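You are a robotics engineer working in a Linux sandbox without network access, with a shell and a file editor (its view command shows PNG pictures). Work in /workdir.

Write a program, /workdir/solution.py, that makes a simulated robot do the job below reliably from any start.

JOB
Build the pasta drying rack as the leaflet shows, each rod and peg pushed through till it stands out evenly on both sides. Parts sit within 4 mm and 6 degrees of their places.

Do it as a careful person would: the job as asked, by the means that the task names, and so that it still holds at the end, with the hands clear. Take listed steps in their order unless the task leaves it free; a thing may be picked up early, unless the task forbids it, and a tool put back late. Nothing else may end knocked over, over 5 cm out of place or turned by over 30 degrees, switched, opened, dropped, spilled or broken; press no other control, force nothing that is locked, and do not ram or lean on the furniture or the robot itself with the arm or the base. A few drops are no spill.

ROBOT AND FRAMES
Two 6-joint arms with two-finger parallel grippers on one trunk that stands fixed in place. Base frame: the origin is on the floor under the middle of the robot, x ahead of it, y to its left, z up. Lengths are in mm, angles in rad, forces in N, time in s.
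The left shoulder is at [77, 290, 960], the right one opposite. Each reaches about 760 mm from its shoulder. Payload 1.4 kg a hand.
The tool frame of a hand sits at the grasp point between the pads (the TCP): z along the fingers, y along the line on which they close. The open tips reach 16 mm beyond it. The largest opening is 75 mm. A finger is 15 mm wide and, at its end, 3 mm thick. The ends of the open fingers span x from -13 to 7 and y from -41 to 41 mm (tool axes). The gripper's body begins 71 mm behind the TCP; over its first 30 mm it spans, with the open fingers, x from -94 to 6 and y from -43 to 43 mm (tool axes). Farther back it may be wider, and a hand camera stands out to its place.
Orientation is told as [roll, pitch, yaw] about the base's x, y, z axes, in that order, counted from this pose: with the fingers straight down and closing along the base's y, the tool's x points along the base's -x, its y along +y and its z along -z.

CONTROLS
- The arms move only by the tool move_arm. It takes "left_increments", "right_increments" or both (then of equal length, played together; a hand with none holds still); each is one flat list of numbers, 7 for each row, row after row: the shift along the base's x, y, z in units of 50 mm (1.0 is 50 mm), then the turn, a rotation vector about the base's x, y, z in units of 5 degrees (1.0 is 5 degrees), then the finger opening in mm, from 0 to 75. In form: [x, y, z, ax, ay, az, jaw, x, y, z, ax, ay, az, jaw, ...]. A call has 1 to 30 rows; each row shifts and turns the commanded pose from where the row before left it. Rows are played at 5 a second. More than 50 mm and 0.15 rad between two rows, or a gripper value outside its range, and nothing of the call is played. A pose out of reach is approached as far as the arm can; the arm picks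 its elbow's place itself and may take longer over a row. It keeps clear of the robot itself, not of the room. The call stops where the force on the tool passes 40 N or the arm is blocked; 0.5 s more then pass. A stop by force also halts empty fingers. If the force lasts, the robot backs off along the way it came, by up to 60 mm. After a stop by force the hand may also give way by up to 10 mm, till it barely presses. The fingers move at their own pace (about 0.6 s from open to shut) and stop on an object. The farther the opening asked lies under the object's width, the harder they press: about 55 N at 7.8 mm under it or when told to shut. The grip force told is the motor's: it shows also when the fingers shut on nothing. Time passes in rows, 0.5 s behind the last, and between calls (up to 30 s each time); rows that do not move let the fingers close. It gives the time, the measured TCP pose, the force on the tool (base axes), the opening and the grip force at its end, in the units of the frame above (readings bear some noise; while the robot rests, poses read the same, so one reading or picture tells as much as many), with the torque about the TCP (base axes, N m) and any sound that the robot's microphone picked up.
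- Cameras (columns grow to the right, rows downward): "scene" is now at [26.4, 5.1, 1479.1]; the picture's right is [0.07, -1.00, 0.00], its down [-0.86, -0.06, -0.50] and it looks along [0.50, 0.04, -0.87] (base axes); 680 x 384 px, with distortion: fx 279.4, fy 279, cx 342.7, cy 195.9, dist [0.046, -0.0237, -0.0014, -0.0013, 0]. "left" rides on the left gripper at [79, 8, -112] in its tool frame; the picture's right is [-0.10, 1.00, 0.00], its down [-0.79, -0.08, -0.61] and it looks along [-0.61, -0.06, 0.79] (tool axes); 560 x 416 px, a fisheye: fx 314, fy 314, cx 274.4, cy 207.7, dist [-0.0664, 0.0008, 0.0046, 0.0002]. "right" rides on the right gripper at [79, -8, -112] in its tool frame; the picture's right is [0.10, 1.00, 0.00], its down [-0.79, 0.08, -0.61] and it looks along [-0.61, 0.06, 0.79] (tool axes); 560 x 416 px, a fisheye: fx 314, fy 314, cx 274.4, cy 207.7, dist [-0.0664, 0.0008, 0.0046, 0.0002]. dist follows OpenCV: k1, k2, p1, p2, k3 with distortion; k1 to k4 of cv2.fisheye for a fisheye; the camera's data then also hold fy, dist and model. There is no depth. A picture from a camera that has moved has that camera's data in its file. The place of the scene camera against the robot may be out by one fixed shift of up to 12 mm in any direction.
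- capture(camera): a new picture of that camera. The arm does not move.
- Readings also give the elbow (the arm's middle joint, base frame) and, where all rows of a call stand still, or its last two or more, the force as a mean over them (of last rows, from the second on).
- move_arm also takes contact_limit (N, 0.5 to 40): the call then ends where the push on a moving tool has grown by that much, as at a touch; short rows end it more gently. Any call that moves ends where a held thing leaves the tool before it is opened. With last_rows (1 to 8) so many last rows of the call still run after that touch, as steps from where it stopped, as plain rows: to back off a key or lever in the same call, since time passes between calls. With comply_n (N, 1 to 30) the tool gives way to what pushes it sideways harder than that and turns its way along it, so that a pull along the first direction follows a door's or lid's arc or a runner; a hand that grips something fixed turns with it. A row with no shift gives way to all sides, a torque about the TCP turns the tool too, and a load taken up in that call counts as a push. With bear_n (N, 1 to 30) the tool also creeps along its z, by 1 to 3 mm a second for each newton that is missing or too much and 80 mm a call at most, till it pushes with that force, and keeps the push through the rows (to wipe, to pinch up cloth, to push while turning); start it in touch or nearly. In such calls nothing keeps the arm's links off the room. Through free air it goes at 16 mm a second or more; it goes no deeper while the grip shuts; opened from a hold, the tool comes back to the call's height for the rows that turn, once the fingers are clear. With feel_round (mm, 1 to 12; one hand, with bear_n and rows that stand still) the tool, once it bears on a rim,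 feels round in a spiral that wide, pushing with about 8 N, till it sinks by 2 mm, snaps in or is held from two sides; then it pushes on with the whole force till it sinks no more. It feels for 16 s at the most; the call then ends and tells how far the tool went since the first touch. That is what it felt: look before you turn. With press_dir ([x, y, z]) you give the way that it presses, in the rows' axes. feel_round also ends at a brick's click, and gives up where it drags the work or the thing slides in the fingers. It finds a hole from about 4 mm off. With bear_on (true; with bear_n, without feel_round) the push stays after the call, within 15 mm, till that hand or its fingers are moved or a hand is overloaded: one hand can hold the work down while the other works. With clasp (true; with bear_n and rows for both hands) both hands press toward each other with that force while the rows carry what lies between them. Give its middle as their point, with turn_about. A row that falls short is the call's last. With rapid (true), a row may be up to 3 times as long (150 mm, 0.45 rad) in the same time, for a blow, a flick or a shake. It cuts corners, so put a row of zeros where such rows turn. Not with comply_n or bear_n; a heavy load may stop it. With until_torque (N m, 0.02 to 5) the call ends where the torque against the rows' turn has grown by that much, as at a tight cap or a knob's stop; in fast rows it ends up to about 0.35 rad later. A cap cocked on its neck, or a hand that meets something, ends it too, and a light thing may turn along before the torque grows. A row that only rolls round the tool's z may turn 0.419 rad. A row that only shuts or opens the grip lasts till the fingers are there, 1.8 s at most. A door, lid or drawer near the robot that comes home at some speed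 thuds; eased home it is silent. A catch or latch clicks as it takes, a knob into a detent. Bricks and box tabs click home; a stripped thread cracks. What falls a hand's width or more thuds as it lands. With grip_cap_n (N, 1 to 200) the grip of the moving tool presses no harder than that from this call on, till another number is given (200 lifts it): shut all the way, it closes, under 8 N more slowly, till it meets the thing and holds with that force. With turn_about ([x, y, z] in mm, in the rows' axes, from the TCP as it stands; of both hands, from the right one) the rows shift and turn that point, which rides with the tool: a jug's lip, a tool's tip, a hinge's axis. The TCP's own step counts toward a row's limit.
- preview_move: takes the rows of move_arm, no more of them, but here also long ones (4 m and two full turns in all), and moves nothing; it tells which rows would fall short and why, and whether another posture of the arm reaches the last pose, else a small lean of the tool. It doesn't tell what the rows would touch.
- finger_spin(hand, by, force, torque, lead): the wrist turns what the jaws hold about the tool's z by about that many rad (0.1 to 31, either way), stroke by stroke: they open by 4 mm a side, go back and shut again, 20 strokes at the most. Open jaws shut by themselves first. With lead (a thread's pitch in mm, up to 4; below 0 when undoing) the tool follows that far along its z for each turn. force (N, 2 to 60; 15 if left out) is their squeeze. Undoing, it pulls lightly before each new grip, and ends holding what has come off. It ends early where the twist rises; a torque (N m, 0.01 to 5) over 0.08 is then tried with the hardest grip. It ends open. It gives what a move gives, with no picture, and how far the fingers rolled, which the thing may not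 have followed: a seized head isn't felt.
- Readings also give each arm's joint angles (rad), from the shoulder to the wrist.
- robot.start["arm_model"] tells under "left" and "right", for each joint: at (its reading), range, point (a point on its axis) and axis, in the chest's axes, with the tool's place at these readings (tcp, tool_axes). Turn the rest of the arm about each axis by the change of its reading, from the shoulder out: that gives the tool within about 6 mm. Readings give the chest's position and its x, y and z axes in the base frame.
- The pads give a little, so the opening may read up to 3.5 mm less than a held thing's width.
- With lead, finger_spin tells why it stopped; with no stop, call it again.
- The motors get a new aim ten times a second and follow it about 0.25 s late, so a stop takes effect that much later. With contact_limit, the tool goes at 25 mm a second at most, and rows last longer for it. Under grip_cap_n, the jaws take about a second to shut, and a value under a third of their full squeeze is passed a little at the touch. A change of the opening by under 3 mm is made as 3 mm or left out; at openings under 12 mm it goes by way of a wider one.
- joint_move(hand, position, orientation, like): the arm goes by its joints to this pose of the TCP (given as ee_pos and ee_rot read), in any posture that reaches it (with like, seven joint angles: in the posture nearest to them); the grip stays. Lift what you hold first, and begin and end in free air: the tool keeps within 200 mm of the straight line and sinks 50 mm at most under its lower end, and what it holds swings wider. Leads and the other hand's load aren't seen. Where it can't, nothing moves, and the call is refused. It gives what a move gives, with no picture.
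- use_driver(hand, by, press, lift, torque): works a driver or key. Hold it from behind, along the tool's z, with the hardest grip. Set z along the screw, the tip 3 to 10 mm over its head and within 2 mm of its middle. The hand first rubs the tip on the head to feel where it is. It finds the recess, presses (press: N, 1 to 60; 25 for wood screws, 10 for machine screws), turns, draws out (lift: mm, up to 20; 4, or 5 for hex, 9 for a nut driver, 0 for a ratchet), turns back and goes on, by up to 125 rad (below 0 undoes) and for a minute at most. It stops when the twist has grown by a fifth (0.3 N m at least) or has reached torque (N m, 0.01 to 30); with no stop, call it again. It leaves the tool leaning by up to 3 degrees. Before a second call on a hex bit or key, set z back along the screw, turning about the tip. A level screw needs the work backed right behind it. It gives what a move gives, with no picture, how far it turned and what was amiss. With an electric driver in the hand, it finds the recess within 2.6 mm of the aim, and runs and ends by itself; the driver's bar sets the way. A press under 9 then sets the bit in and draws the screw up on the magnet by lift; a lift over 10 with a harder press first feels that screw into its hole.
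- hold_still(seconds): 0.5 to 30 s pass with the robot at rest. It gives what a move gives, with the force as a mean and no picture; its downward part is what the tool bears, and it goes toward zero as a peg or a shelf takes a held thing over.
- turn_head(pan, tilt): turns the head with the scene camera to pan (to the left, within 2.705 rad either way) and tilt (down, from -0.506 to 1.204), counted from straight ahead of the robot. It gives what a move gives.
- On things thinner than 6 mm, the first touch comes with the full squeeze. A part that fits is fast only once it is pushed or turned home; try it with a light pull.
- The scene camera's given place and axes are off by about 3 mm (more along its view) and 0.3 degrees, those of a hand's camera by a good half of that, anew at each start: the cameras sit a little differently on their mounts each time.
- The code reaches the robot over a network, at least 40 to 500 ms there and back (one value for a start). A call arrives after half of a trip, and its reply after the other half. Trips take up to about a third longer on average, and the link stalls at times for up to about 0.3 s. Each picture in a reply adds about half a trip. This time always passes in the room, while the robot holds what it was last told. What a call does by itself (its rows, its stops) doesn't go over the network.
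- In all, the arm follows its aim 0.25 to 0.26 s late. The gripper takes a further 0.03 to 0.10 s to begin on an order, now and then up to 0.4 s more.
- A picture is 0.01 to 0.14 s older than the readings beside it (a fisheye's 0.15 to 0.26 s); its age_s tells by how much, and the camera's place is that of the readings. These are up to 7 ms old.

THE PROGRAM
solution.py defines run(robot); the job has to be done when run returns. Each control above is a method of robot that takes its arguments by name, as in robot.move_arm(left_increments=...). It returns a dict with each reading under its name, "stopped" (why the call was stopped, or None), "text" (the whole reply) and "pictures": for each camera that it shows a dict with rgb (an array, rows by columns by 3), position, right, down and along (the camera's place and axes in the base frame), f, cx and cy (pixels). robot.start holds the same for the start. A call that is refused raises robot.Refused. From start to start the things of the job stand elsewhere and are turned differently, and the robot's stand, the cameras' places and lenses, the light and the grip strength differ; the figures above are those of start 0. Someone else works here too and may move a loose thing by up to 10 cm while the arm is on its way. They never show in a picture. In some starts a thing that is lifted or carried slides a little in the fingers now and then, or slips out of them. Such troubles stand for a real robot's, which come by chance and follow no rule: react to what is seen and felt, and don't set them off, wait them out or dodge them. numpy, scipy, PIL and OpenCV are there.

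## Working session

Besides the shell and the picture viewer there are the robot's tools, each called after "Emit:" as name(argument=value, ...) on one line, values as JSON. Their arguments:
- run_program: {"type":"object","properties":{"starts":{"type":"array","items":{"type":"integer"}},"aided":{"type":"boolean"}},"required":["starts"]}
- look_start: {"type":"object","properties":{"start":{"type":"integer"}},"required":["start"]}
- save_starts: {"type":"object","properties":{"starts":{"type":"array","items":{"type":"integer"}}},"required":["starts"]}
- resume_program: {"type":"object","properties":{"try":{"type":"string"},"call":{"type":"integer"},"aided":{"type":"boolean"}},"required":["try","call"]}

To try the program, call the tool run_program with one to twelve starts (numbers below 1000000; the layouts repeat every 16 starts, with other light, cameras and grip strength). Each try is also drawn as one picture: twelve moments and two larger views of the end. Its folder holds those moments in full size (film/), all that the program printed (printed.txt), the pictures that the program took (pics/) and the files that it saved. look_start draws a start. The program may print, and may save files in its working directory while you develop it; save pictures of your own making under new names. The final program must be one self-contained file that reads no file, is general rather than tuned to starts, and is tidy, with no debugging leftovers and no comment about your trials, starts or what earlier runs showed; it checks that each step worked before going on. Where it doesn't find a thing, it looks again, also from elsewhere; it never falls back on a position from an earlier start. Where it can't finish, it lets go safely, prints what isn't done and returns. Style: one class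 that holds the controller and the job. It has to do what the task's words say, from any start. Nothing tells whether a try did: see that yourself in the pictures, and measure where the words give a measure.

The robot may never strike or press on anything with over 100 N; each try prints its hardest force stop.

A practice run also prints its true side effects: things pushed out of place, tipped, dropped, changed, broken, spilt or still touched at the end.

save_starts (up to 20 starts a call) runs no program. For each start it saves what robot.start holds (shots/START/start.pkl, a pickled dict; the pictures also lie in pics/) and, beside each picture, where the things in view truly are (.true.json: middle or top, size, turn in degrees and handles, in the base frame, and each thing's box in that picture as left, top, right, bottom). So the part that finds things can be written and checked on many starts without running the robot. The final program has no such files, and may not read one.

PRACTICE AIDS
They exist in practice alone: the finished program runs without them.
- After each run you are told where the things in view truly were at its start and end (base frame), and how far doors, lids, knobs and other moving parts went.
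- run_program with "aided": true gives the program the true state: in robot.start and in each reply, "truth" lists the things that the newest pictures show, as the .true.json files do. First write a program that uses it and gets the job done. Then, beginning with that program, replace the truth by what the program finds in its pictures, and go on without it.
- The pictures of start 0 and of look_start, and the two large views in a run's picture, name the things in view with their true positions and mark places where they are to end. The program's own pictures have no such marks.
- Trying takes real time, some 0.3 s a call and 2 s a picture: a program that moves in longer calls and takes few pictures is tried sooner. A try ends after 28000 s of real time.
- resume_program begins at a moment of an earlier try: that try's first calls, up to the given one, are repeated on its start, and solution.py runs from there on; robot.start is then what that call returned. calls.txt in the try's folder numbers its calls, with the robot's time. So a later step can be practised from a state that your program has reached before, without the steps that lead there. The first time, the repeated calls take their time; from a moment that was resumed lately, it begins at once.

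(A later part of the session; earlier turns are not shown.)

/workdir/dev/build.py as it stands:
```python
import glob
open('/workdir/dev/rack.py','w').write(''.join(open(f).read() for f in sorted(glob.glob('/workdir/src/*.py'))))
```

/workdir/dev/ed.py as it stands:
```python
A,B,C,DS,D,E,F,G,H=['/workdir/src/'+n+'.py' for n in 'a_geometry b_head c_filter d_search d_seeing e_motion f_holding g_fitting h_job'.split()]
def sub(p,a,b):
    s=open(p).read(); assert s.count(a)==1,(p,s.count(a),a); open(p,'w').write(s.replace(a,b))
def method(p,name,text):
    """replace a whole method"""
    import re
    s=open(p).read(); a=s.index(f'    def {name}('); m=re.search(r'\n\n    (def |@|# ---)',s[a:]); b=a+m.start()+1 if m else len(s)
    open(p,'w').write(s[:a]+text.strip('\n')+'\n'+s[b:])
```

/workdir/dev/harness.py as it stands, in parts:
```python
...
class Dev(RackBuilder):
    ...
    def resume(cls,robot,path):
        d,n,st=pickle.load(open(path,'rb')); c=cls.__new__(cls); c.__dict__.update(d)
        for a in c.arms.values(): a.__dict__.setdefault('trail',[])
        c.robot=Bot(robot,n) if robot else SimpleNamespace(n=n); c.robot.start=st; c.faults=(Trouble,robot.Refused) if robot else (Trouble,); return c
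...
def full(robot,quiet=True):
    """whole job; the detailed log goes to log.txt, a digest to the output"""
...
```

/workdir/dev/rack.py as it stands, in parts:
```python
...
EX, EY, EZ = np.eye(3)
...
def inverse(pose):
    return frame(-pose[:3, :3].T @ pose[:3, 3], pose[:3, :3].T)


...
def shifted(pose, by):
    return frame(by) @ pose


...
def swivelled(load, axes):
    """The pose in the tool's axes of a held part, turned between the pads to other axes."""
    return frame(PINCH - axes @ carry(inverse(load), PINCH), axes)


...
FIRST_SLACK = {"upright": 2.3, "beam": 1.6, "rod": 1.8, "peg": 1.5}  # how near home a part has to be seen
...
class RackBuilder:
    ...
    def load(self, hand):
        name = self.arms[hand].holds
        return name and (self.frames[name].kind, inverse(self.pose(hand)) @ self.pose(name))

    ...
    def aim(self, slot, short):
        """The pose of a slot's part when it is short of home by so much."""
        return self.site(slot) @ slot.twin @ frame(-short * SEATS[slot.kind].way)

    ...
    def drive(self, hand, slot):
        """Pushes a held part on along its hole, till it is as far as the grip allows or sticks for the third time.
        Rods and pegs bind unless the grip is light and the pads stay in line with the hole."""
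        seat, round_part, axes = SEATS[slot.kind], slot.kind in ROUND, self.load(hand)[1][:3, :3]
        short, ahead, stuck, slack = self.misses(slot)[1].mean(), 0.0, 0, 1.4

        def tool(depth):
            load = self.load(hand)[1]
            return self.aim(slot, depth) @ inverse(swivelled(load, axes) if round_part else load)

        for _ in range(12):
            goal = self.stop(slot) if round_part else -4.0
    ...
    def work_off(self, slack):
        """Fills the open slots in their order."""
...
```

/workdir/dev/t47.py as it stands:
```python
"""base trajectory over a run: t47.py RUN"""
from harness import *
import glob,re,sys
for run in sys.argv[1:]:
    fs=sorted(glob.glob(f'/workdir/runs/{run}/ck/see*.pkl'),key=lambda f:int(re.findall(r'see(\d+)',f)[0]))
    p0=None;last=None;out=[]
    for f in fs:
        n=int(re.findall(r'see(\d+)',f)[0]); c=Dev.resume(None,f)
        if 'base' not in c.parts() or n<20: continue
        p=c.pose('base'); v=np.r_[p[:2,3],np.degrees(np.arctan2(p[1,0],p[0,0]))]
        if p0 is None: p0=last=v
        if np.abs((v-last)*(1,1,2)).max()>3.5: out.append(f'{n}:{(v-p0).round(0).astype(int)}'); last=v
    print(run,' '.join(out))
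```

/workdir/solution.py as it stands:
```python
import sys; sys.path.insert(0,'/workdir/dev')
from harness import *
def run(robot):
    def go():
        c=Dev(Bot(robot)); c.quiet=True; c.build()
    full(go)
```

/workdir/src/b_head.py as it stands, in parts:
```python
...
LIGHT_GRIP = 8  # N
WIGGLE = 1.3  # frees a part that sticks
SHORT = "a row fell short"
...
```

View /workdir/pics/m.png

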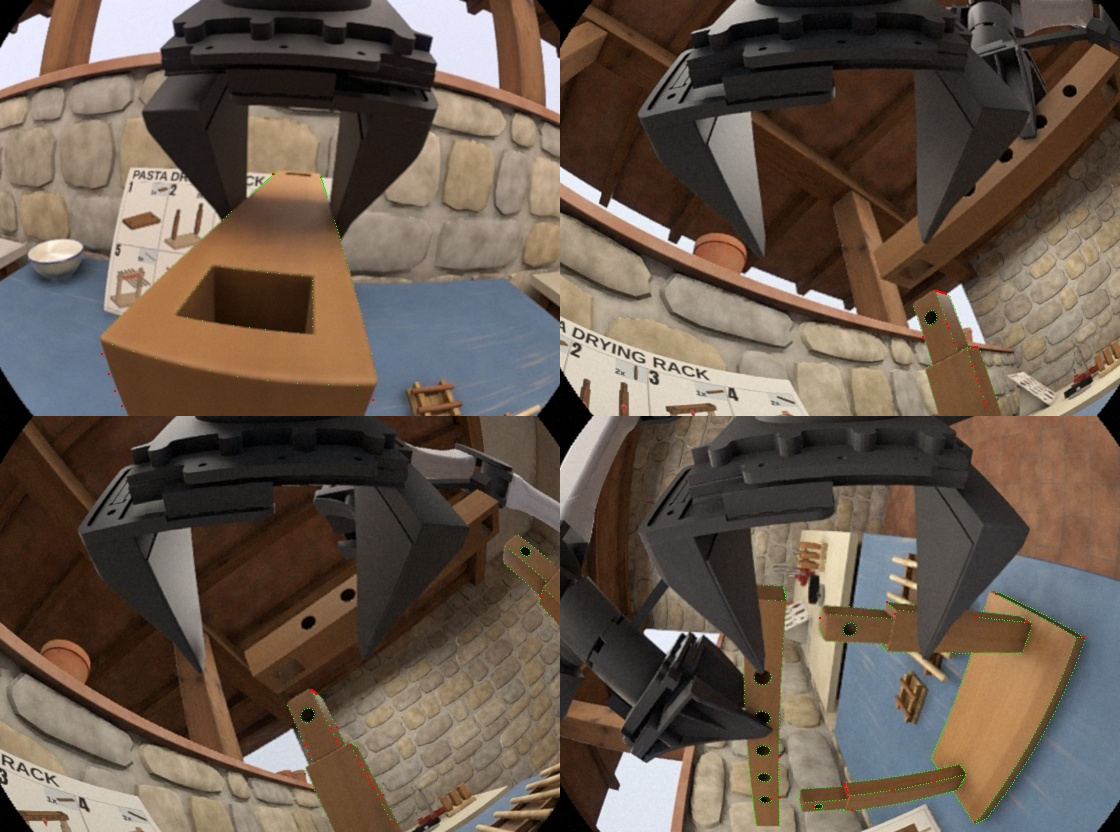

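Emit:
run_program(starts=[110,111,112,113,114,115,123])

```text
start 110: the program ran to its end; ended at 1348 s after 671 calls; force stops 0; side effects: none; picture: runs/045_start110/film.png
truly, at the start (base frame, mm): rack base middle [428.0, 59.0, 751.0], turned 86.0 degrees; top beam middle [447.0, 182.0, 754.0], turned 89.0 degrees; upright middle [426.0, 304.0, 751.0], turned -23.0 degrees; locking peg middle [554.0, -97.0, 761.0], turned -71.0 degrees; upright middle [495.0, 460.0, 751.0], turned 0.0 degrees; locking peg middle [592.0, -84.0, 761.0], turned -71.0 degrees; drying rod middle [326.0, -218.0, 762.0], turned -91.0 degrees; drying rod middle [364.0, -219.0, 762.0], turned -91.0 degrees; drying rod middle [402.0, -219.0, 762.0], turned -91.0 degrees; drying rod middle [440.0, -219.0, 762.0], turned -91.0 degrees; drying rod middle [478.0, -220.0, 762.0], turned -91.0 degrees; rod rest middle [402.0, -219.0, 751.0], turned -91.0 degrees; peg rest middle [573.0, -91.0, 750.0], turned -71.0 degrees
truly, at the end (base frame, mm): rack base middle [429.0, 59.0, 751.0], turned 86.0 degrees; top beam middle [429.0, 59.0, 946.0], turned 86.0 degrees; upright middle [541.0, 51.0, 864.0], turned -94.0 degrees; locking peg middle [318.0, 66.0, 966.0], turned -94.0 degrees; upright middle [317.0, 67.0, 864.0], turned -94.0 degrees; locking peg middle [541.0, 49.0, 966.0], turned -93.0 degrees; drying rod middle [504.0, 55.0, 945.0], turned -94.0 degrees; drying rod middle [467.0, 55.0, 945.0], turned -94.0 degrees; drying rod middle [430.0, 60.0, 945.0], turned -94.0 degrees; drying rod middle [392.0, 61.0, 945.0], turned -94.0 degrees; drying rod middle [354.0, 63.0, 946.0], turned -94.0 degrees; rod rest middle [401.0, -219.0, 751.0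], turned -91.0 degrees
Trouble: the peg 0 cannot be seen in the expected place.
The rack is built.
real 1136 s

start 111: the program ran to its end; ended at 1390 s after 613 calls; force stops 0; side effects: none; picture: runs/045_start111/film.png
truly, at the start (base frame, mm): rack base middle [546.0, 90.0, 751.0], turned -94.0 degrees; top beam middle [504.0, 240.0, 754.0], turned -79.0 degrees; upright middle [500.0, 329.0, 751.0], turned -3.0 degrees; locking peg middle [633.0, -61.0, 761.0], turned -92.0 degrees; upright middle [510.0, 476.0, 751.0], turned -2.0 degrees; locking peg middle [673.0, -62.0, 761.0], turned -92.0 degrees; drying rod middle [382.0, -212.0, 762.0], turned -83.0 degrees; drying rod middle [420.0, -207.0, 762.0], turned -83.0 degrees; drying rod middle [457.0, -202.0, 762.0], turned -83.0 degrees; drying rod middle [495.0, -197.0, 762.0], turned -83.0 degrees; drying rod middle [533.0, -193.0, 762.0], turned -83.0 degrees; rod rest middle [457.0, -202.0, 751.0], turned -83.0 degrees; peg rest middle [653.0, -62.0, 750.0], turned -92.0 degrees
truly, at the end (base frame, mm): rack base middle [546.0, 90.0, 751.0], turned -94.0 degrees; top beam middle [546.0, 90.0, 946.0], turned -94.0 degrees; upright middle [658.0, 83.0, 864.0], turned -94.0 degrees; locking peg middle [658.0, 83.0, 966.0], turned -92.0 degrees; upright middle [435.0, 97.0, 864.0], turned -94.0 degrees; locking peg middle [434.0, 98.0, 966.0], turned -93.0 degrees; drying rod middle [623.0, 85.0, 945.0], turned -93.0 degrees; drying rod middle [585.0, 88.0, 945.0], turned -94.0 degrees; drying rod middle [546.0, 90.0, 945.0], turned -94.0 degrees; drying rod middle [508.0, 92.0, 945.0], turned -93.0 degrees; drying rod middle [471.0, 95.0, 945.0], turned -93.0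 degrees; rod rest middle [457.0, -202.0, 751.0], turned -83.0 degrees
Trouble: cannot see how far the peg 0 has gone in.
The rack is built.
real 1097 s

start 112: the program ran to its end; ended at 1218 s after 601 calls; force stops 0; side effects: none; picture: runs/045_start112/film.png
truly, at the start (base frame, mm): rack base middle [559.0, 46.0, 751.0], turned -95.0 degrees; top beam middle [587.0, 208.0, 754.0], turned -92.0 degrees; upright middle [537.0, 305.0, 751.0], turned 6.0 degrees; locking peg middle [613.0, -128.0, 761.0], turned -89.0 degrees; upright middle [534.0, 408.0, 751.0], turned 20.0 degrees; locking peg middle [653.0, -128.0, 761.0], turned -89.0 degrees; drying rod middle [356.0, -257.0, 762.0], turned -93.0 degrees; drying rod middle [394.0, -259.0, 762.0], turned -93.0 degrees; drying rod middle [432.0, -261.0, 762.0], turned -93.0 degrees; drying rod middle [470.0, -263.0, 762.0], turned -93.0 degrees; drying rod middle [508.0, -265.0, 762.0], turned -93.0 degrees; rod rest middle [432.0, -261.0, 751.0], turned -93.0 degrees
truly, at the end (base frame, mm): rack base middle [559.0, 46.0, 751.0], turned -95.0 degrees; top beam middle [559.0, 47.0, 946.0], turned -95.0 degrees; upright middle [447.0, 56.0, 864.0], turned -95.0 degrees; locking peg middle [671.0, 37.0, 966.0], turned -95.0 degrees; upright middle [671.0, 37.0, 864.0], turned -95.0 degrees; locking peg middle [448.0, 56.0, 966.0], turned -95.0 degrees; drying rod middle [636.0, 41.0, 945.0], turned -95.0 degrees; drying rod middle [598.0, 43.0, 945.0], turned -95.0 degrees; drying rod middle [559.0, 47.0, 945.0], turned -94.0 degrees; drying rod middle [522.0, 49.0, 945.0], turned -94.0 degrees; drying rod middle [483.0, 52.0, 945.0], turned -95.0 degrees; rod rest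 middle [432.0, -261.0, 751.0], turned -93.0 degrees
The rack is built.
real 1012 s

start 113: the program ran to its end; ended at 1413 s after 659 calls; force stops 0; side effects: none; picture: runs/045_start113/film.png
truly, at the start (base frame, mm): rack base middle [517.0, -121.0, 751.0], turned -104.0 degrees; top beam middle [450.0, 41.0, 754.0], turned 92.0 degrees; upright middle [502.0, 140.0, 751.0], turned 10.0 degrees; locking peg middle [619.0, -314.0, 761.0], turned -89.0 degrees; upright middle [507.0, 271.0, 751.0], turned -16.0 degrees; locking peg middle [659.0, -313.0, 761.0], turned -89.0 degrees; drying rod middle [334.0, -431.0, 762.0], turned -80.0 degrees; drying rod middle [372.0, -424.0, 762.0], turned -80.0 degrees; drying rod middle [409.0, -417.0, 762.0], turned -80.0 degrees; drying rod middle [447.0, -411.0, 762.0], turned -80.0 degrees; drying rod middle [484.0, -404.0, 762.0], turned -80.0 degrees; rod rest middle [409.0, -417.0, 751.0], turned -80.0 degrees
truly, at the end (base frame, mm): rack base middle [526.0, -105.0, 751.0], turned -105.0 degrees; top beam middle [527.0, -105.0, 946.0], turned 75.0 degrees; upright middle [634.0, -135.0, 864.0], turned -105.0 degrees; locking peg middle [634.0, -134.0, 966.0], turned -105.0 degrees; upright middle [419.0, -75.0, 864.0], turned -105.0 degrees; locking peg middle [419.0, -76.0, 966.0], turned -105.0 degrees; drying rod middle [599.0, -125.0, 945.0], turned -105.0 degrees; drying rod middle [563.0, -115.0, 945.0], turned -105.0 degrees; drying rod middle [526.0, -105.0, 945.0], turned -105.0 degrees; drying rod middle [489.0, -96.0, 945.0], turned -105.0 degrees; drying rod middle [453.0, -86.0, 945.0], turned -105.0 degrees; rod rest middle [409.0, -417.0, 751.0], turned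 -80.0 degrees
[127] STOPPED move_arm stopped in row 6 (right hand): the held thing left the tool; the commanded pose is now the measured one
Trouble: the beam slipped out of the fingers.
The rack is built.
real 1117 s

start 114: the program ran to its end; ended at 1182 s after 554 calls; force stops 0; side effects: none; picture: runs/045_start114/film.png
truly, at the start (base frame, mm): rack base middle [409.0, -81.0, 751.0], turned 94.0 degrees; top beam middle [435.0, 73.0, 754.0], turned -93.0 degrees; upright middle [387.0, 165.0, 751.0], turned 6.0 degrees; locking peg middle [527.0, -302.0, 761.0], turned -86.0 degrees; upright middle [376.0, 271.0, 751.0], turned 8.0 degrees; locking peg middle [567.0, -300.0, 761.0], turned -86.0 degrees; drying rod middle [282.0, -412.0, 762.0], turned -89.0 degrees; drying rod middle [320.0, -411.0, 762.0], turned -89.0 degrees; drying rod middle [358.0, -411.0, 762.0], turned -89.0 degrees; drying rod middle [396.0, -410.0, 762.0], turned -89.0 degrees; drying rod middle [434.0, -409.0, 762.0], turned -89.0 degrees; rod rest middle [358.0, -411.0, 751.0], turned -89.0 degrees
truly, at the end (base frame, mm): rack base middle [410.0, -82.0, 751.0], turned 95.0 degrees; top beam middle [409.0, -82.0, 946.0], turned -85.0 degrees; upright middle [298.0, -92.0, 864.0], turned -85.0 degrees; locking peg middle [521.0, -72.0, 966.0], turned -85.0 degrees; upright middle [521.0, -73.0, 864.0], turned -85.0 degrees; locking peg middle [298.0, -92.0, 966.0], turned -85.0 degrees; drying rod middle [485.0, -74.0, 945.0], turned -85.0 degrees; drying rod middle [447.0, -79.0, 945.0], turned -85.0 degrees; drying rod middle [409.0, -83.0, 945.0], turned -85.0 degrees; drying rod middle [371.0, -86.0, 945.0], turned -85.0 degrees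; drying rod middle [333.0, -88.0, 945.0], turned -85.0 degrees; rod rest middle [358.0, -411.0, 751.0], turned -89.0 degrees; peg rest middle [547.0, -301.0, 750.0], turned -87.0 degrees
Trouble: the left arm did not get to its goal.
The rack is built.
real 944 s

start 115: the program ran to its end; ended at 1360 s after 558 calls; force stops 0; side effects: none; picture: runs/045_start115/film.png
truly, at the start (base frame, mm): rack base middle [421.0, 91.0, 751.0], turned -113.0 degrees; top beam middle [381.0, 265.0, 754.0], turned -91.0 degrees; upright middle [466.0, 364.0, 751.0], turned 3.0 degrees; locking peg middle [533.0, -134.0, 761.0], turned -93.0 degrees; upright middle [455.0, 431.0, 751.0], turned 4.0 degrees; locking peg middle [573.0, -137.0, 761.0], turned -93.0 degrees; drying rod middle [279.0, -211.0, 762.0], turned -99.0 degrees; drying rod middle [316.0, -217.0, 762.0], turned -99.0 degrees; drying rod middle [354.0, -223.0, 762.0], turned -99.0 degrees; drying rod middle [391.0, -229.0, 762.0], turned -99.0 degrees; drying rod middle [429.0, -236.0, 762.0], turned -99.0 degrees; rod rest middle [354.0, -223.0, 751.0], turned -99.0 degrees
truly, at the end (base frame, mm): rack base middle [421.0, 91.0, 751.0], turned -113.0 degrees; top beam middle [422.0, 92.0, 946.0], turned -113.0 degrees; upright middle [318.0, 135.0, 864.0], turned -113.0 degrees; locking peg middle [525.0, 48.0, 966.0], turned -111.0 degrees; upright middle [525.0, 48.0, 864.0], turned -113.0 degrees; locking peg middle [318.0, 134.0, 966.0], turned -113.0 degrees; drying rod middle [492.0, 63.0, 945.0], turned -113.0 degrees; drying rod middle [458.0, 78.0, 945.0], turned -113.0 degrees; drying rod middle [422.0, 91.0, 945.0], turned -113.0 degrees; drying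 rod middle [387.0, 105.0, 945.0], turned -113.0 degrees; drying rod middle [352.0, 120.0, 946.0], turned -113.0 degrees; rod rest middle [353.0, -223.0, 751.0], turned -100.0 degrees
Trouble: the peg 1 cannot be seen in the expected place.
Trouble: the rod 4 cannot be seen in the expected place.
The rack is built.
real 1103 s

start 123: the program ran to its end; ended at 1291 s after 568 calls; force stops 0; side effects: none; picture: runs/045_start123/film.png
truly, at the start (base frame, mm): rack base middle [518.0, 61.0, 751.0], turned -86.0 degrees; top beam middle [554.0, 258.0, 754.0], turned -91.0 degrees; upright middle [565.0, 324.0, 751.0], turned 1.0 degrees; locking peg middle [610.0, -112.0, 761.0], turned -89.0 degrees; upright middle [642.0, 428.0, 751.0], turned 24.0 degrees; locking peg middle [650.0, -112.0, 761.0], turned -89.0 degrees; drying rod middle [357.0, -168.0, 762.0], turned -94.0 degrees; drying rod middle [395.0, -171.0, 762.0], turned -94.0 degrees; drying rod middle [433.0, -173.0, 762.0], turned -94.0 degrees; drying rod middle [471.0, -176.0, 762.0], turned -94.0 degrees; drying rod middle [509.0, -179.0, 762.0], turned -94.0 degrees; rod rest middle [433.0, -173.0, 751.0], turned -94.0 degrees
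truly, at the end (base frame, mm): rack base middle [518.0, 61.0, 751.0], turned -86.0 degrees; top beam middle [518.0, 61.0, 946.0], turned -86.0 degrees; upright middle [630.0, 68.0, 864.0], turned -86.0 degrees; locking peg middle [630.0, 69.0, 966.0], turned -86.0 degrees; upright middle [406.0, 54.0, 864.0], turned -86.0 degrees; locking peg middle [407.0, 54.0, 966.0], turned -86.0 degrees; drying rod middle [593.0, 68.0, 945.0], turned -86.0 degrees; drying rod middle [556.0, 64.0, 945.0], turned -86.0 degrees; drying rod middle [519.0, 60.0, 945.0], turned -86.0 degrees; drying rod middle [481.0, 59.0, 945.0], turned -86.0 degrees; drying rod middle [443.0, 56.0, 946.0], turned -86.0 degrees; rod rest middle [433.0, -173.0, 751.0], turned -94.0 degrees
The rack is built.
real 1021 s
```

```bash
cd /workdir/dev; export OMP_NUM_THREADS=1 OPENBLAS_NUM_THREADS=1; python t47.py 045_start113; for s in 110 111 114 115; do echo == $s; grep -B9 -A5 "^Trouble" ../runs/045_start$s/log.txt | cut -c1-130; done
```

```text
045_start113 315:[4 0 0] 612:[1 4 0] 621:[ 3 10  0] 622:[3 3 0] 628:[ 6  6 -2] 639:[ 6 10 -2]
== 110
[142] tip beam [  0.42   0.21 -54.05] [  0.42   0.28 -54.  ] [ 0.21  0.01 -0.02] [0.34 0.19 0.47] [0.2  0.19 0.24]
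[144] tip beam [  0.42   0.21 -54.05] [  0.42   0.28 -54.  ] [ 0.21  0.01 -0.02] [0.34 0.19 0.47] [0.2  0.19 0.24]
[145] see right bem:0.97/548 up0:0.95/695 pe0:0.56/175
[145] inspect beam [] [  0.97 548.36   0.  ]
[146] inspect beam [] [  0.99 485.2    0.  ]
[146] tip beam [  0.27   0.39 -53.71] [  0.27   0.18 -53.98] [-0.14 -0.07  0.05] [0.39 0.25 0.57] [0.2  0.24 0.26]
[146] DONE beam t=303 real=224
[146] tip peg 0 [  13.2  -102.13 -206.43] [ 0.18 -0.02 18.58] [0.79 0.31 0.44]
[151] see right ro0:1.00/402 pe0:0.42/193 pe1:0.78/189
Trouble: the peg 0 cannot be seen in the expected place.
[153] hints [(np.float64(0.94), array([571., -90.])), (np.float64(0.6), array([ 469., -132.])), (np.float64(0.57), array([ 540., -
[155] spots peg 0 [np.float64(0.64), np.float64(0.61)]
[158] tip peg 1 [  46.68  -88.32 -206.42] [ 0.1  -0.01 22.41] [1.43 0.44 1.29]
[163] grasp peg 1 25 [ 0.88  3.14 -0.  ]
[164] grasp peg 1 0 [-0.51  0.07  0.1 ]
== 111
[577] see left bem:0.92/585 up0:0.72/148 up1:0.73/117 ro1:0.68/213 ro2:0.61/223 ro3:0.76/211 ro4:0.68/228 pe0:0.72/98
[577] inspect peg 0 [] [ 0.72 97.75  7.24]
[579] see left bae:0.93/472 bem:0.89/817 ro0:0.79/301 ro2:0.74/411 ro3:0.74/425 pe0:0.33/84
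[579] inspect peg 0 ['peg 0'] [ 0.33 83.79 -0.  ]
[583] inspect peg 0 [] [ 0.9  40.76 10.04]
[585] slide peg 0 2.916666666666668 [-10.22   4.54] [-4.52  9.21] False
[585] see left bae:0.97/653 bem:0.92/831 ro2:0.63/386 pe0:0.56/66
[585] inspect peg 0 [] [  0.56  65.76 -14.68]
[587] inspect peg 0 [] [  0.8  101.2    7.12]
Trouble: cannot see how far the peg 0 has gone in.
[590] tip peg 0 [-1.2  42.24  1.87] [ 3.   -0.02  0.39] [0.48 0.95 0.9 ]
[591] inspect peg 0 [] [ 0.85 26.88  2.08]
[592] inspect peg 0 [] [ 0.53 18.23  3.34]
[594] inspect peg 0 [] [  0.78 122.64  14.94]
[594] tip peg 0 [-0.92 45.64  1.37] [ 2.2  -0.    0.65] [0.25 0.45 0.63]
== 114
[221] grasp peg 1 25 [0.92 2.38 1.54]
[222] grasp peg 1 0 [-1.12 -1.3  -1.37]
[223] closed peg 1 8.6
[229] TEXT left hand out of reach, approached as far as the arm can: row 25 (row 25: the arm would meet the robot's body; short by
[230] TEXT left hand out of reach, approached as far as the arm can: row 1 (row 1: the arm would meet the robot's body; short by 7
[231] TEXT left hand out of reach, approached as far as the arm can: row 1 (row 1: the arm would meet the robot's body; short by 9
[232] TEXT left hand out of reach, approached as far as the arm can: row 1 (row 1: the arm would meet the robot's body; short by 9
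[233] TEXT left hand out of reach, approached as far as the arm can: row 1 (row 1: the arm would meet the robot's body; short by 8
[234] TEXT left hand out of reach, approached as far as the arm can: row 1 (row 1: the arm would meet the robot's body; short by 8
Trouble: the left arm did not get to its goal.
[234] tip peg 1 [  1.1  -27.61  -0.45] [0.68 0.   0.01] [0.49 1.59 1.94]
[236] tip peg 1 [  1.74 -27.41  -1.2 ] [0.9  0.   0.07] [0.49 1.59 1.94]
[238] see right up1:0.00/60
[241] sight ['peg 1', 'upright 1'] [] [0.28 0.41 0.38]
[243] see left bem:0.93/850 up1:0.91/481 pe1:0.69/100
== 115
[212] tip peg 0 [-0.06 44.77  1.39] [ 2.55 -0.03 -0.61] [0.17 0.19 0.6 ]
[213] slide peg 0 -17.5 [-13.55 -30.31] [-5.82  6.26] False
[213] see right bem:0.88/644 pe0:0.21/59
[213] inspect peg 0 ['peg 0'] [ 0.21 59.16 -3.58]
[214] inspect peg 0 [] [  0.89 162.09  12.87]
[214] tip peg 0 [-1.09 45.87  2.14] [ 3.46 -0.05  0.7 ] [0.26 0.35 1.55]
[214] DONE peg 0 t=506 real=366
[214] tip peg 1 [ 331.27 -102.51 -205.19] [-0.3   0.07 25.11] [3.21 3.34 4.  ]
[218] see right ro0:0.80/313 ro3:0.63/108 pe1:0.32/164
Trouble: the peg 1 cannot be seen in the expected place.
[220] hints [(np.float64(0.91), array([ 547., -135.])), (np.float64(0.64), array([793., 639.])), (np.float64(0.62), array([ 516., 
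[222] spots peg 0 [np.float64(0.67)]
[224] see right bae:0.98/439 up0:0.97/481 pe1:0.54/181
[225] tip peg 1 [ 329.09 -103.11 -205.66] [-0.27  0.06 24.38] [3.09 2.98 4.13]
[227] see right pe1:0.58/167
--
[434] closed rod 4 10.7
[440] see left bem:0.90/756 up1:0.74/477 ro4:0.63/83
[440] sight ['rod 4', 'beam'] [] [0.66 0.99 0.99]
[442] slide rod 4 -65.0 [ 5.79 22.52] [-4.79 -2.95] False
[442] see left bem:0.92/672 up0:0.95/432 up1:0.79/775 ro2:0.78/296 ro4:0.47/83 pe1:0.54/61
[442] sight ['rod 4', 'beam'] ['rod 4'] [0.66 0.98 0.99]
[444] slide rod 4 39.00000000000001 [16.23 11.13] [-4.19  3.78] False
[444] see left bae:0.98/415 bem:0.86/653 up0:0.95/460 up1:0.86/634 ro4:0.50/64 pe1:0.69/60
[444] sight ['rod 4', 'beam'] ['rod 4'] [0.66 0.98 0.99]
Trouble: the rod 4 cannot be seen in the expected place.
[444] tip rod 4 [  0.39 -31.36  -5.59] [-1.3  -0.01  0.06] [0.66 0.98 0.99]
[450] tip rod 4 [  0.17 -32.03  -2.02] [-0.65 -0.    0.09] [2.22 1.88 2.38]
[453] sight ['rod 4', 'beam'] [] [0.42 0.9  0.97]
[455] sight ['rod 4', 'beam'] [] [0.38 0.72 0.78]
[457] see left bem:0.89/803 up0:0.96/449 up1:0.86/488 ro4:0.55/54
```

```bash
cd /workdir/dev; awk -F'[][]' '($2>=596 && $2<=659)' ../runs/045_start113/log.txt | cut -c1-140 | grep -v " see " | head -70;  grep -n DONE ../runs/045_start113/log.txt | head -12 | tr '\n' ' '
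```

```text
[597] tip rod 1 [ 0.66  1.37 -0.25] [-0.08 -0.05 -0.01] [1.4  1.37 0.92]
[600] tip rod 1 [-0.39 12.54  0.02] [-0.1   0.09  0.25] [1.04 1.43 0.73]
[604] tip rod 1 [-0.04 46.75 -0.09] [-0.06 -0.13  0.11] [0.34 0.55 0.29]
[604] drive 103.0931797847931 0.0 103.25488638232002
[607] tip rod 1 [ 0.58 81.81  0.74] [ 0.49  0.07 -0.51] [0.3  0.38 0.24]
[607] drive 68.83659092154667 0.11319461826885088 68.19495037233519
[610] tip rod 1 [ 1.52 91.78  3.5 ] [ 2.62 -0.56 -1.01] [0.39 0.65 0.3 ]
[610] drive 34.09747518616759 -0.33595376617919037 58.22393295019182
[613] tip rod 1 [-1.03 91.92  0.51] [ 0.1  -0.06  1.07] [0.33 0.58 0.26]
[616] tip rod 1 [  1.27 114.02   2.91] [ 1.66  0.11 -0.57] [0.36 0.52 0.31]
[616] drive 29.03807988802251 0.0 35.97909660543924
[619] tip rod 1 [  1.71 115.93   4.15] [ 2.71 -0.94 -0.82] [0.49 0.9  1.93]
[619] drive 0.0 4.858711702191711 34.06860525601954
[622] slide rod 1 4.333333333333332 [292.3  295.24] [0.81 0.  ] False
[622] tip rod 1 [ -1.63 120.22   0.02] [-0.37  0.02  1.02] [0.38 0.81 0.42]
[625] slide rod 1 -2.166666666666666 [231.06 258.39] [3.72 0.81] False
[625] tip rod 1 [  1.7  145.24   3.83] [ 1.73  0.15 -0.61] [0.4  0.93 0.54]
[625] drive 0.0 0.0 4.75948624335399
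[628] tip rod 1 [  2.24 145.66   3.33] [ 1.42 -0.08 -0.88] [0.39 0.82 0.54]
[628] drive 0.0 3.331640370347793 4.344595158760157
[631] tip rod 1 [  1.51 150.36   4.37] [ 1.89 -0.13 -0.55] [0.38 0.58 0.54]
[631] drive 0.0 6.372856981479902 -0.3597780276936362
[631] tip rod 1 [  1.51 150.36   4.37] [ 1.89 -0.13 -0.55] [0.38 0.58 0.54]
[633] tip rod 1 [  1.52 150.36   4.37] [ 1.89 -0.02 -0.55] [0.38 0.58 0.54]
[634] inspect rod 1 [] [  0.98 350.5    3.91]
[635] inspect rod 1 [] [  1.   158.24   9.  ]
[637] inspect rod 1 [] [  0.97 319.9   24.56]
[637] tip rod 1 [ -0.01 149.66   0.4 ] [ 0.1  -0.   -0.12] [0.34 0.44 0.28]
[637] DONE rod 1 t=1372 real=1087
[637] tip peg 0 [-1.44 47.33  0.52] [1.59 0.   0.6 ] [0.08 0.09 0.13]
[638] inspect peg 0 [] [ 0.59 12.88  6.04]
[639] inspect peg 0 [] [ 0.87 84.26  9.66]
[639] tip peg 0 [-0.74 46.44  0.17] [ 0.69 -0.    0.07] [0.5  0.64 1.27]
[639] DONE peg 0 t=1372 real=1089
[639] tip peg 1 [-0.11 46.12 -0.91] [-0.12  0.    0.24] [0.12 0.06 0.11]
[640] inspect peg 1 [] [ 0.67 49.11  2.83]
[641] inspect peg 1 [] [ 0.86 57.71 16.17]
[641] tip peg 1 [ 0.41 46.55 -0.5 ] [-0.13 -0.   -0.61] [0.57 0.33 0.6 ]
[641] DONE peg 1 t=1372 real=1091
[641] tip rod 0 [  0.21 150.32  -0.31] [ 0.23 -0.   -0.06] [0.1  0.11 0.14]
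[642] inspect rod 0 [] [ 0.81 95.2   3.91]
[643] inspect rod 0 [] [  0.95 116.86   3.05]
[646] inspect rod 0 [] [  0.96 437.39  19.13]
[646] tip rod 0 [  0.57 149.57  -0.12] [ 0.01  0.   -0.14] [0.26 0.3  0.69]
[646] DONE rod 0 t=1386 real=1098
[646] tip rod 3 [  0.3  149.2    0.02] [ 0.22 -0.   -0.13] [0.1  0.1  0.15]
[647] inspect rod 3 [] [  0.89 138.53   9.  ]
[648] inspect rod 3 [] [  0.96 508.32  27.58]
[648] tip rod 3 [  0.15 149.09  -0.14] [ 0.07 -0.   -0.11] [0.19 0.26 0.5 ]
[648] DONE rod 3 t=1386 real=1101
[648] tip rod 4 [  0.01 149.09   0.96] [ 0.4  -0.   -0.08] [0.09 0.1  0.1 ]
[649] inspect rod 4 [] [  0.89 176.73   9.37]
[650] inspect rod 4 [] [  0.86 485.8   16.3 ]
[650] tip rod 4 [  0.18 149.08  -0.22] [ 0.    0.   -0.16] [0.18 0.36 0.4 ]
[650] DONE rod 4 t=1386 real=1104
[650] tip rod 2 [  0.54 151.62   0.43] [ 0.11 -0.   -0.15] [0.09 0.13 0.08]
[651] inspect rod 2 [] [  0.99 228.45   7.65]
[652] inspect rod 2 [] [  0.85 301.79   4.65]
[654] inspect rod 2 [] [  0.97 365.01  23.16]
[654] tip rod 2 [  0.52 151.93   0.01] [ 0.01 -0.   -0.08] [0.16 0.32 0.15]
[654] DONE rod 2 t=1396 real=1110
[654] tip rod 1 [ -0.12 149.36   0.26] [ 0.07 -0.   -0.09] [0.16 0.19 0.13]
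[655] inspect rod 1 [] [  1.   319.38  26.44]
[656] slide rod 1 2.166666666666659 [268.67 271.07] [ 9.71 11.8 ] False
[656] inspect rod 1 [] [  0.94 312.87  -8.79]
[656] tip rod 1 [ -0.18 148.15   0.24] [ 0.07 -0.   -0.11] [0.36 0.31 0.22]
[656] DONE rod 1 t=1396 real=1113
30:[71] DONE upright 1 t=167 real=114 50:[117] DONE upright 0 t=272 real=182 84:[180] DONE beam t=421 real=287 125:[253] DONE peg 0 t=569 real=417 178:[339] DONE peg 1 t=769 real=578 207:[389] DONE rod 0 t=875 real=676 246:[443] DONE rod 3 t=979 real=766 272:[491] DONE rod 4 t=1072 real=844 340:[567] DONE rod 2 t=1233 real=977 400:[637] DONE rod 1 t=1372 real=1087 406:[639] DONE peg 0 t=1372 real=1089 412:[641] DONE peg 1 t=1372 real=1091 
```

```bash
cd /workdir/dev; cat > t55.py <<'E'
"""rod drives: per rod the sequence short:pitch,yaw"""
import glob,re,sys
for f in sorted(sum((glob.glob(f'/workdir/runs/{r}*/log.txt') for r in sys.argv[1:]),[])):
    seq=[];last='';counts=[];bad=[]
    for l in open(f):
        if ' tip ' in l: last=l
        m=re.match(r'\[(\d+)\] drive (\S+) (\S+) (\S+)',l)
        if m and ' rod ' in last:
            v=[list(map(float,x.split())) for x in re.findall(r'\[([^\]]+)\]',last)[1:3]]
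            seq.append((int(m[1]),float(m[2]),float(m[4]),v[1][0],v[1][2],v[0][2]))
        if 'DONE rod' in l and seq:
            counts.append(len(seq))
            if any(s[2]-s[1]>9 for s in seq): bad.append(f'   @{seq[0][0]} '+' '.join('%.0f/%.0f:%.1f,%.1f'%s[1:5] for s in seq[:7]))
            seq=[]
    print(f.split('/')[3],counts); 
    for b in bad: print(b)
E
python t55.py 037 043 044 045
```

```text
037_start59 [5, 5, 4, 4, 4]
037_start61 [5, 4, 5, 5, 4]
037_start62 [4, 4, 4, 4, 6]
037_start63 [4, 5, 4, 4, 3, 2]
043_start101 [4, 4, 4, 5, 4]
043_start103 [4, 4, 5, 4, 4]
044_start104 [4, 5, 4, 5, 8]
   @566 103/104:0.0,-0.0 69/68:0.1,-0.1 34/33:0.9,-0.5 0/26:2.5,-1.8 0/6:1.9,-1.1 0/2:1.1,-1.3 0/-12:0.1,1.6
044_start105 [5, 4, 4, 5, 4]
044_start106 [5, 4, 4, 4, 7]
   @625 103/102:0.1,-0.1 68/69:-0.1,0.1 35/35:0.3,-0.0 0/16:1.7,-0.8 0/3:0.8,-0.2 0/2:0.8,-0.2 0/-0:0.9,-0.6
044_start107 [5, 5, 4]
044_start108 [4, 4, 4, 4, 5]
044_start109 [4, 4, 4, 5, 4]
045_start110 [5, 4, 4, 4, 4]
045_start111 [5, 4, 4, 4, 6]
045_start112 [4, 4, 4, 4, 4]
045_start113 [4, 4, 4, 7, 8]
   @604 103/103:-0.1,0.1 69/68:0.5,-0.5 34/58:2.6,-1.0 29/36:1.7,-0.6 0/34:2.7,-0.8 0/5:1.7,-0.6 0/4:1.4,-0.9
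045_start114 [4, 5, 4, 4, 4]
045_start115 [4, 4, 4, 4, 4]
045_start123 [5, 4, 4, 4, 5]
```

```bash
cd /workdir/dev; cat > t56.py <<'E'
import glob,re,sys,numpy as np
R={'rod':[],'peg':[]}
for f in sorted(sum((glob.glob(f'/workdir/runs/{r}*/log.txt') for r in sys.argv[1:]),[])):
    last=''
    for l in open(f):
        if ' tip ' in l: last=l
        m=re.match(r'\[(\d+)\] drive (\S+) (\S+) (\S+)',l)
        for k in R:
            if m and f' {k} ' in last:
                v=[list(map(float,x.split())) for x in re.findall(r'\[([^\]]+)\]',last)[1:3]]
                R[k].append((v[1][0],v[1][2],float(m[4])-float(m[2])+float(m[3]),float(m[2])))
for k in R:
    A=np.array(R[k]); print(k,len(A))
    for col,name in ((0,'pitch'),(1,'yaw')):
        for lo,hi in zip((-9,-1.5,-1,-.5,0,.5,1,1.5),(-1.5,-1,-.5,0,.5,1,1.5,9)):
            s=(A[:,col]>=lo)&(A[:,col]<hi)
            if s.any(): print('  ',name,lo,hi,s.sum(),'lag mean %.1f max %.1f'%(A[s,2].mean(),A[s,2].max()))
E
python t56.py 035 036 037 043 044 045
```

```text
rod 565
   pitch -1.5 -1 4 lag mean -0.2 max 2.6
   pitch -1 -0.5 42 lag mean 0.8 max 2.7
   pitch -0.5 0 270 lag mean 0.1 max 3.3
   pitch 0 0.5 208 lag mean 0.1 max 11.7
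   pitch 0.5 1 23 lag mean 0.9 max 3.7
   pitch 1 1.5 4 lag mean 11.7 max 17.5
   pitch 1.5 9 14 lag mean 20.9 max 39.2
   yaw -9 -1.5 4 lag mean 29.6 max 39.2
   yaw -1.5 -1 7 lag mean 14.4 max 29.8
   yaw -1 -0.5 32 lag mean 4.2 max 38.9
   yaw -0.5 0 192 lag mean 0.3 max 3.7
   yaw 0 0.5 289 lag mean 0.1 max 11.7
   yaw 0.5 1 39 lag mean 0.3 max 4.9
   yaw 1 1.5 1 lag mean -2.4 max -2.4
   yaw 1.5 9 1 lag mean -6.5 max -6.5
peg 198
   pitch -9 -1.5 2 lag mean -7.8 max -7.5
   pitch -1.5 -1 4 lag mean 0.4 max 4.2
   pitch -1 -0.5 9 lag mean 1.7 max 6.3
   pitch -0.5 0 16 lag mean 1.9 max 14.3
   pitch 0 0.5 36 lag mean 1.8 max 17.7
   pitch 0.5 1 53 lag mean 2.6 max 15.1
   pitch 1 1.5 27 lag mean 2.5 max 14.8
   pitch 1.5 9 51 lag mean 4.9 max 15.1
   yaw -9 -1.5 9 lag mean 12.2 max 17.7
   yaw -1.5 -1 14 lag mean 7.6 max 16.9
   yaw -1 -0.5 33 lag mean 3.2 max 14.7
   yaw -0.5 0 48 lag mean 2.7 max 12.5
   yaw 0 0.5 52 lag mean 1.5 max 12.5
   yaw 0.5 1 32 lag mean 0.6 max 10.4
   yaw 1 1.5 8 lag mean -1.9 max 1.9
   yaw 1.5 9 2 lag mean 8.0 max 11.0
```

```bash
cd /workdir/dev; export OMP_NUM_THREADS=1 OPENBLAS_NUM_THREADS=1; cat sol_res.py; grep -h "DONE rod" ../runs/044_start104/log.txt | head -5 | tr '\n' ' '; echo; grep -h "DONE rod" ../runs/044_start106/log.txt | head -5| tr '\n' ' '
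python - <<'E'
from ed import *
sub(G,'''        Rods and pegs bind unless the grip is light and the pads stay in line with the hole."""''','''        Rods and pegs bind unless the grip is light and the pads stay in line with the hole.
        A push rocks the rack away, which wedges a rod whose rear end is low, so the hand rides a little high."""''')
sub(G,'''            load = self.load(hand)[1]
            return self.aim(slot, depth) @ inverse(swivelled(load, axes) if round_part else load)
''','''            load, aim = self.load(hand)[1], shifted(self.aim(slot, depth), RIDE_HIGH * (slot.kind == "rod") * EZ)
            return aim @ inverse(swivelled(load, axes) if round_part else load)
''')
sub(A,'''WIGGLE = 1.3''','''RIDE_HIGH = 1.1
WIGGLE = 1.3''')
E
python build.py
cat > sol_res.py <<'E'
import sys; sys.path.insert(0,'/workdir/dev')
from harness import *
RUN,CK='045_start113','done7'
def run(robot):
    def go():
        c=Dev.resume(robot,f'/workdir/runs/{RUN}/ck/{CK}.pkl'); c.quiet=True
        c.work_off(FIRST_SLACK)
    full(go)
E
cp sol_res.py ../solution.py
```

```text
import sys; sys.path.insert(0,'/workdir/dev')
from harness import *
CK='/workdir/runs/033_start57/ck/done4.pkl'; UPTO=7
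def run(robot):
    def go():
        c=Dev.resume(robot,CK); c.quiet=True; c.slots=c.slots[:UPTO]; c.work_off(FIRST_SLACK)
    full(go)
[356] DONE rod 1 t=868 real=591 [414] DONE rod 4 t=1001 real=687 [465] DONE rod 2 t=1114 real=775 [516] DONE rod 0 t=1225 real=850 [594] DONE rod 3 t=1377 real=972 
[447] DONE rod 3 t=1073 real=732 [492] DONE rod 4 t=1165 real=808 [542] DONE rod 1 t=1276 real=890 [591] DONE rod 2 t=1392 real=978 [653] DONE rod 0 t=1517 real=1062 Traceback (most recent call last):
  File "<stdin>", line 9, in <module>
  File "/workdir/dev/ed.py", line 3, in sub
    s=open(p).read(); assert s.count(a)==1,(p,s.count(a),a); open(p,'w').write(s.replace(a,b))
                             ^^^^^^^^^^^^^
AssertionError: ('/workdir/src/a_geometry.py', 0, 'WIGGLE = 1.3')
```

Emit:
resume_program(try="045_start113", call=491)

```text
start 113: the program ran to its end; ended at 1152 s after 32 calls; force stops 0; side effects: stendi rod is still touched; picture: runs/046_start113/film.png
truly, at the start (base frame, mm): rack base middle [517.0, -121.0, 751.0], turned -104.0 degrees; top beam middle [450.0, 41.0, 754.0], turned 92.0 degrees; upright middle [502.0, 140.0, 751.0], turned 10.0 degrees; locking peg middle [619.0, -314.0, 761.0], turned -89.0 degrees; upright middle [507.0, 271.0, 751.0], turned -16.0 degrees; locking peg middle [659.0, -313.0, 761.0], turned -89.0 degrees; drying rod middle [334.0, -431.0, 762.0], turned -80.0 degrees; drying rod middle [372.0, -424.0, 762.0], turned -80.0 degrees; drying rod middle [409.0, -417.0, 762.0], turned -80.0 degrees; drying rod middle [447.0, -411.0, 762.0], turned -80.0 degrees; drying rod middle [484.0, -404.0, 762.0], turned -80.0 degrees; rod rest middle [409.0, -417.0, 751.0], turned -80.0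 degrees
truly, at the end (base frame, mm): rack base middle [517.0, -121.0, 751.0], turned -104.0 degrees; top beam middle [517.0, -121.0, 946.0], turned 76.0 degrees; upright middle [626.0, -148.0, 864.0], turned -104.0 degrees; locking peg middle [626.0, -147.0, 966.0], turned -102.0 degrees; upright middle [408.0, -94.0, 864.0], turned -104.0 degrees; locking peg middle [409.0, -94.0, 966.0], turned -103.0 degrees; drying rod middle [592.0, -139.0, 945.0], turned -104.0 degrees; drying rod middle [554.0, -131.0, 945.0], turned -104.0 degrees; drying rod middle [517.0, -121.0, 945.0], turned -104.0 degrees; drying rod middle [447.0, -247.0, 947.0], turned -104.0 degrees; drying rod middle [484.0, -404.0, 762.0], turned -80.0 degrees; rod rest middle [409.0, -417.0, 751.0], turned -80.0 degrees; peg rest middle [641.0, -313.0, 750.0], turned -89.0 degrees; leaflet middle [807.0, -38.0, 873.0], turned -88.0 degrees
Traceback (most recent call last):
  File "/workdir/dev/harness.py", line 81, in full
    try: robot()
         ~~~~~^^
  File "solution.py", line 7, in go
    c.work_off(FIRST_SLACK)
    ~~~~~~~~~~^^^^^^^^^^^^^
  File "/workdir/dev/rack.py", line 1907, in work_off
    self.fill(slot, slack[slot.kind])
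    ~~~~~~~~~^^^^^^^^^^^^^^^^^^^^^^^^
  File "/workdir/dev/rack.py", line 1801, in fill
    self.drive(hand, slot)
    ~~~~~~~~~~^^^^^^^^^^^^
  File "/workdir/dev/rack.py", line 1751, in drive
    if np.linalg.norm(turn_of(inverse(tool(short)) @ self.pose(hand))) > 2 * DEG:
                                      ~~~~^^^^^^^
  File "/workdir/dev/rack.py", line 1741, in tool
    load, aim = self.load(hand)[1], shifted(self.aim(slot, depth), RIDE_HIGH * (slot.kind == "rod") * EZ)
                                                                   ^^^^^^^^^
NameError: name 'RIDE_HIGH' is not defined

real 53 s
```

```bash
cd /workdir/dev; export OMP_NUM_THREADS=1 OPENBLAS_NUM_THREADS=1
python - <<'E'
from ed import *
sub(B,'''WIGGLE = 1.3''','''RIDE_HIGH = 1.1  # how far over a hole's axis the hand guides a rod
WIGGLE = 1.3''')
E
python build.py; grep -c RIDE_HIGH rack.py
```

```text
2
```

Emit:
resume_program(try="045_start113", call=491)

```text
start 113: the program ran to its end; ended at 1281 s after 100 calls; force stops 0; side effects: none; picture: runs/047_start113/film.png
truly, at the start (base frame, mm): rack base middle [517.0, -121.0, 751.0], turned -104.0 degrees; top beam middle [450.0, 41.0, 754.0], turned 92.0 degrees; upright middle [502.0, 140.0, 751.0], turned 10.0 degrees; locking peg middle [619.0, -314.0, 761.0], turned -89.0 degrees; upright middle [507.0, 271.0, 751.0], turned -16.0 degrees; locking peg middle [659.0, -313.0, 761.0], turned -89.0 degrees; drying rod middle [334.0, -431.0, 762.0], turned -80.0 degrees; drying rod middle [372.0, -424.0, 762.0], turned -80.0 degrees; drying rod middle [409.0, -417.0, 762.0], turned -80.0 degrees; drying rod middle [447.0, -411.0, 762.0], turned -80.0 degrees; drying rod middle [484.0, -404.0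, 762.0], turned -80.0 degrees; rod rest middle [409.0, -417.0, 751.0], turned -80.0 degrees
truly, at the end (base frame, mm): rack base middle [517.0, -121.0, 751.0], turned -104.0 degrees; top beam middle [517.0, -121.0, 946.0], turned 76.0 degrees; upright middle [626.0, -148.0, 864.0], turned -104.0 degrees; locking peg middle [626.0, -147.0, 966.0], turned -102.0 degrees; upright middle [408.0, -94.0, 864.0], turned -104.0 degrees; locking peg middle [409.0, -94.0, 966.0], turned -103.0 degrees; drying rod middle [591.0, -139.0, 945.0], turned -104.0 degrees; drying rod middle [554.0, -130.0, 945.0], turned -104.0 degrees; drying rod middle [517.0, -121.0, 945.0], turned -104.0 degrees; drying rod middle [480.0, -112.0, 945.0], turned -104.0 degrees; drying rod middle [444.0, -102.0, 946.0], turned -103.0 degrees; rod rest middle [409.0, -417.0, 751.0], turned -80.0 degrees; peg rest middle [641.0, -313.0, 750.0], turned -89.0 degrees; leaflet middle [807.0, -38.0, 873.0], turned -88.0 degrees
real 145 s
```

```bash
cd /workdir/dev; grep -B1 " drive " ../runs/047_start113/log.txt | grep -v "^--" | cut -c1-100; sed -i "s/RUN,CK=.*/RUN,CK='044_start104','done8'/" sol_res.py; cp sol_res.py ../solution.py
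```

```text
[529] tip rod 2 [ 0.2  44.86  0.32] [ 0.06 -0.11  0.16] [0.34 0.42 0.28]
[529] drive 103.73452733103291 0.0 105.13766386914925
[532] tip rod 2 [-0.13 80.9   0.08] [-0.06 -0.02  0.13] [0.32 0.29 0.22]
[532] drive 70.09177591276617 0.9821955766814398 69.0996262189411
[535] tip rod 2 [  0.66 115.79  -0.22] [ 0.15  0.26 -0.21] [0.35 0.45 0.29]
[535] drive 34.54981310947055 0.28769079100389094 34.21214751538534
[538] tip rod 2 [  0.65 149.93   0.37] [ 0.36  0.12 -0.11] [0.4  0.48 0.35]
[538] drive 0.0 0.05132487514424472 0.07094653997620526
[578] tip rod 1 [ 0.33 47.53 -0.04] [ 0.09 -0.05 -0.05] [0.34 0.44 0.27]
[578] drive 102.71897433881318 0.0 102.47336664657004
[581] tip rod 1 [ 0.26 82.14  0.1 ] [-0.1   0.04 -0.25] [0.31 0.35 0.24]
[581] drive 68.31557776438004 -0.1719253845701985 67.86454756805531
[584] tip rod 1 [  0.87 115.16   1.24] [ 0.69  0.21 -0.43] [0.33 0.46 0.24]
[584] drive 33.93227378402766 -0.4876465219975046 34.83751715904262
[587] tip rod 1 [ -0.47 150.91   1.6 ] [ 0.64 -0.32  0.19] [0.35 0.26 0.25]
[587] drive 0.0 0.14602384051296857 -0.9086972803842173
```

Emit:
resume_program(try="044_start104", call=516)

```text
start 104: the program ran to its end; ended at 1379 s after 79 calls; force stops 0; side effects: none; picture: runs/048_start104/film.png
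truly, at the start (base frame, mm): rack base middle [546.0, -106.0, 751.0], turned -98.0 degrees; top beam middle [532.0, 42.0, 754.0], turned -89.0 degrees; upright middle [591.0, 138.0, 751.0], turned -8.0 degrees; locking peg middle [660.0, -319.0, 761.0], turned -90.0 degrees; upright middle [566.0, 251.0, 751.0], turned -12.0 degrees; locking peg middle [700.0, -319.0, 761.0], turned -90.0 degrees; drying rod middle [373.0, -391.0, 762.0], turned -100.0 degrees; drying rod middle [410.0, -398.0, 762.0], turned -100.0 degrees; drying rod middle [448.0, -404.0, 762.0], turned -100.0 degrees; drying rod middle [485.0, -411.0, 762.0], turned -100.0 degrees; drying rod middle [522.0, -418.0, 762.0], turned -100.0 degrees; rod rest middle [448.0, -404.0, 751.0], turned -100.0 degrees; peg rest middle [680.0, -319.0, 750.0], turned -90.0 degrees
truly, at the end (base frame, mm): rack base middle [546.0, -106.0, 751.0], turned -98.0 degrees; top beam middle [547.0, -105.0, 946.0], turned -98.0 degrees; upright middle [436.0, -89.0, 864.0], turned -98.0 degrees; locking peg middle [658.0, -120.0, 966.0], turned -97.0 degrees; upright middle [657.0, -122.0, 864.0], turned -98.0 degrees; locking peg middle [436.0, -88.0, 966.0], turned -99.0 degrees; drying rod middle [622.0, -118.0, 945.0], turned -99.0 degrees; drying rod middle [584.0, -110.0, 945.0], turned -99.0 degrees; drying rod middle [547.0, -105.0, 945.0], turned -98.0 degrees; drying rod middle [509.0, -99.0, 945.0], turned -98.0 degrees; drying rod middle [472.0, -94.0, 945.0], turned -98.0 degrees; rod rest middle [448.0, -405.0, 751.0], turned -100.0 degrees; peg rest middle [680.0, -319.0, 750.0], turned -90.0 degrees
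real 117 s
```

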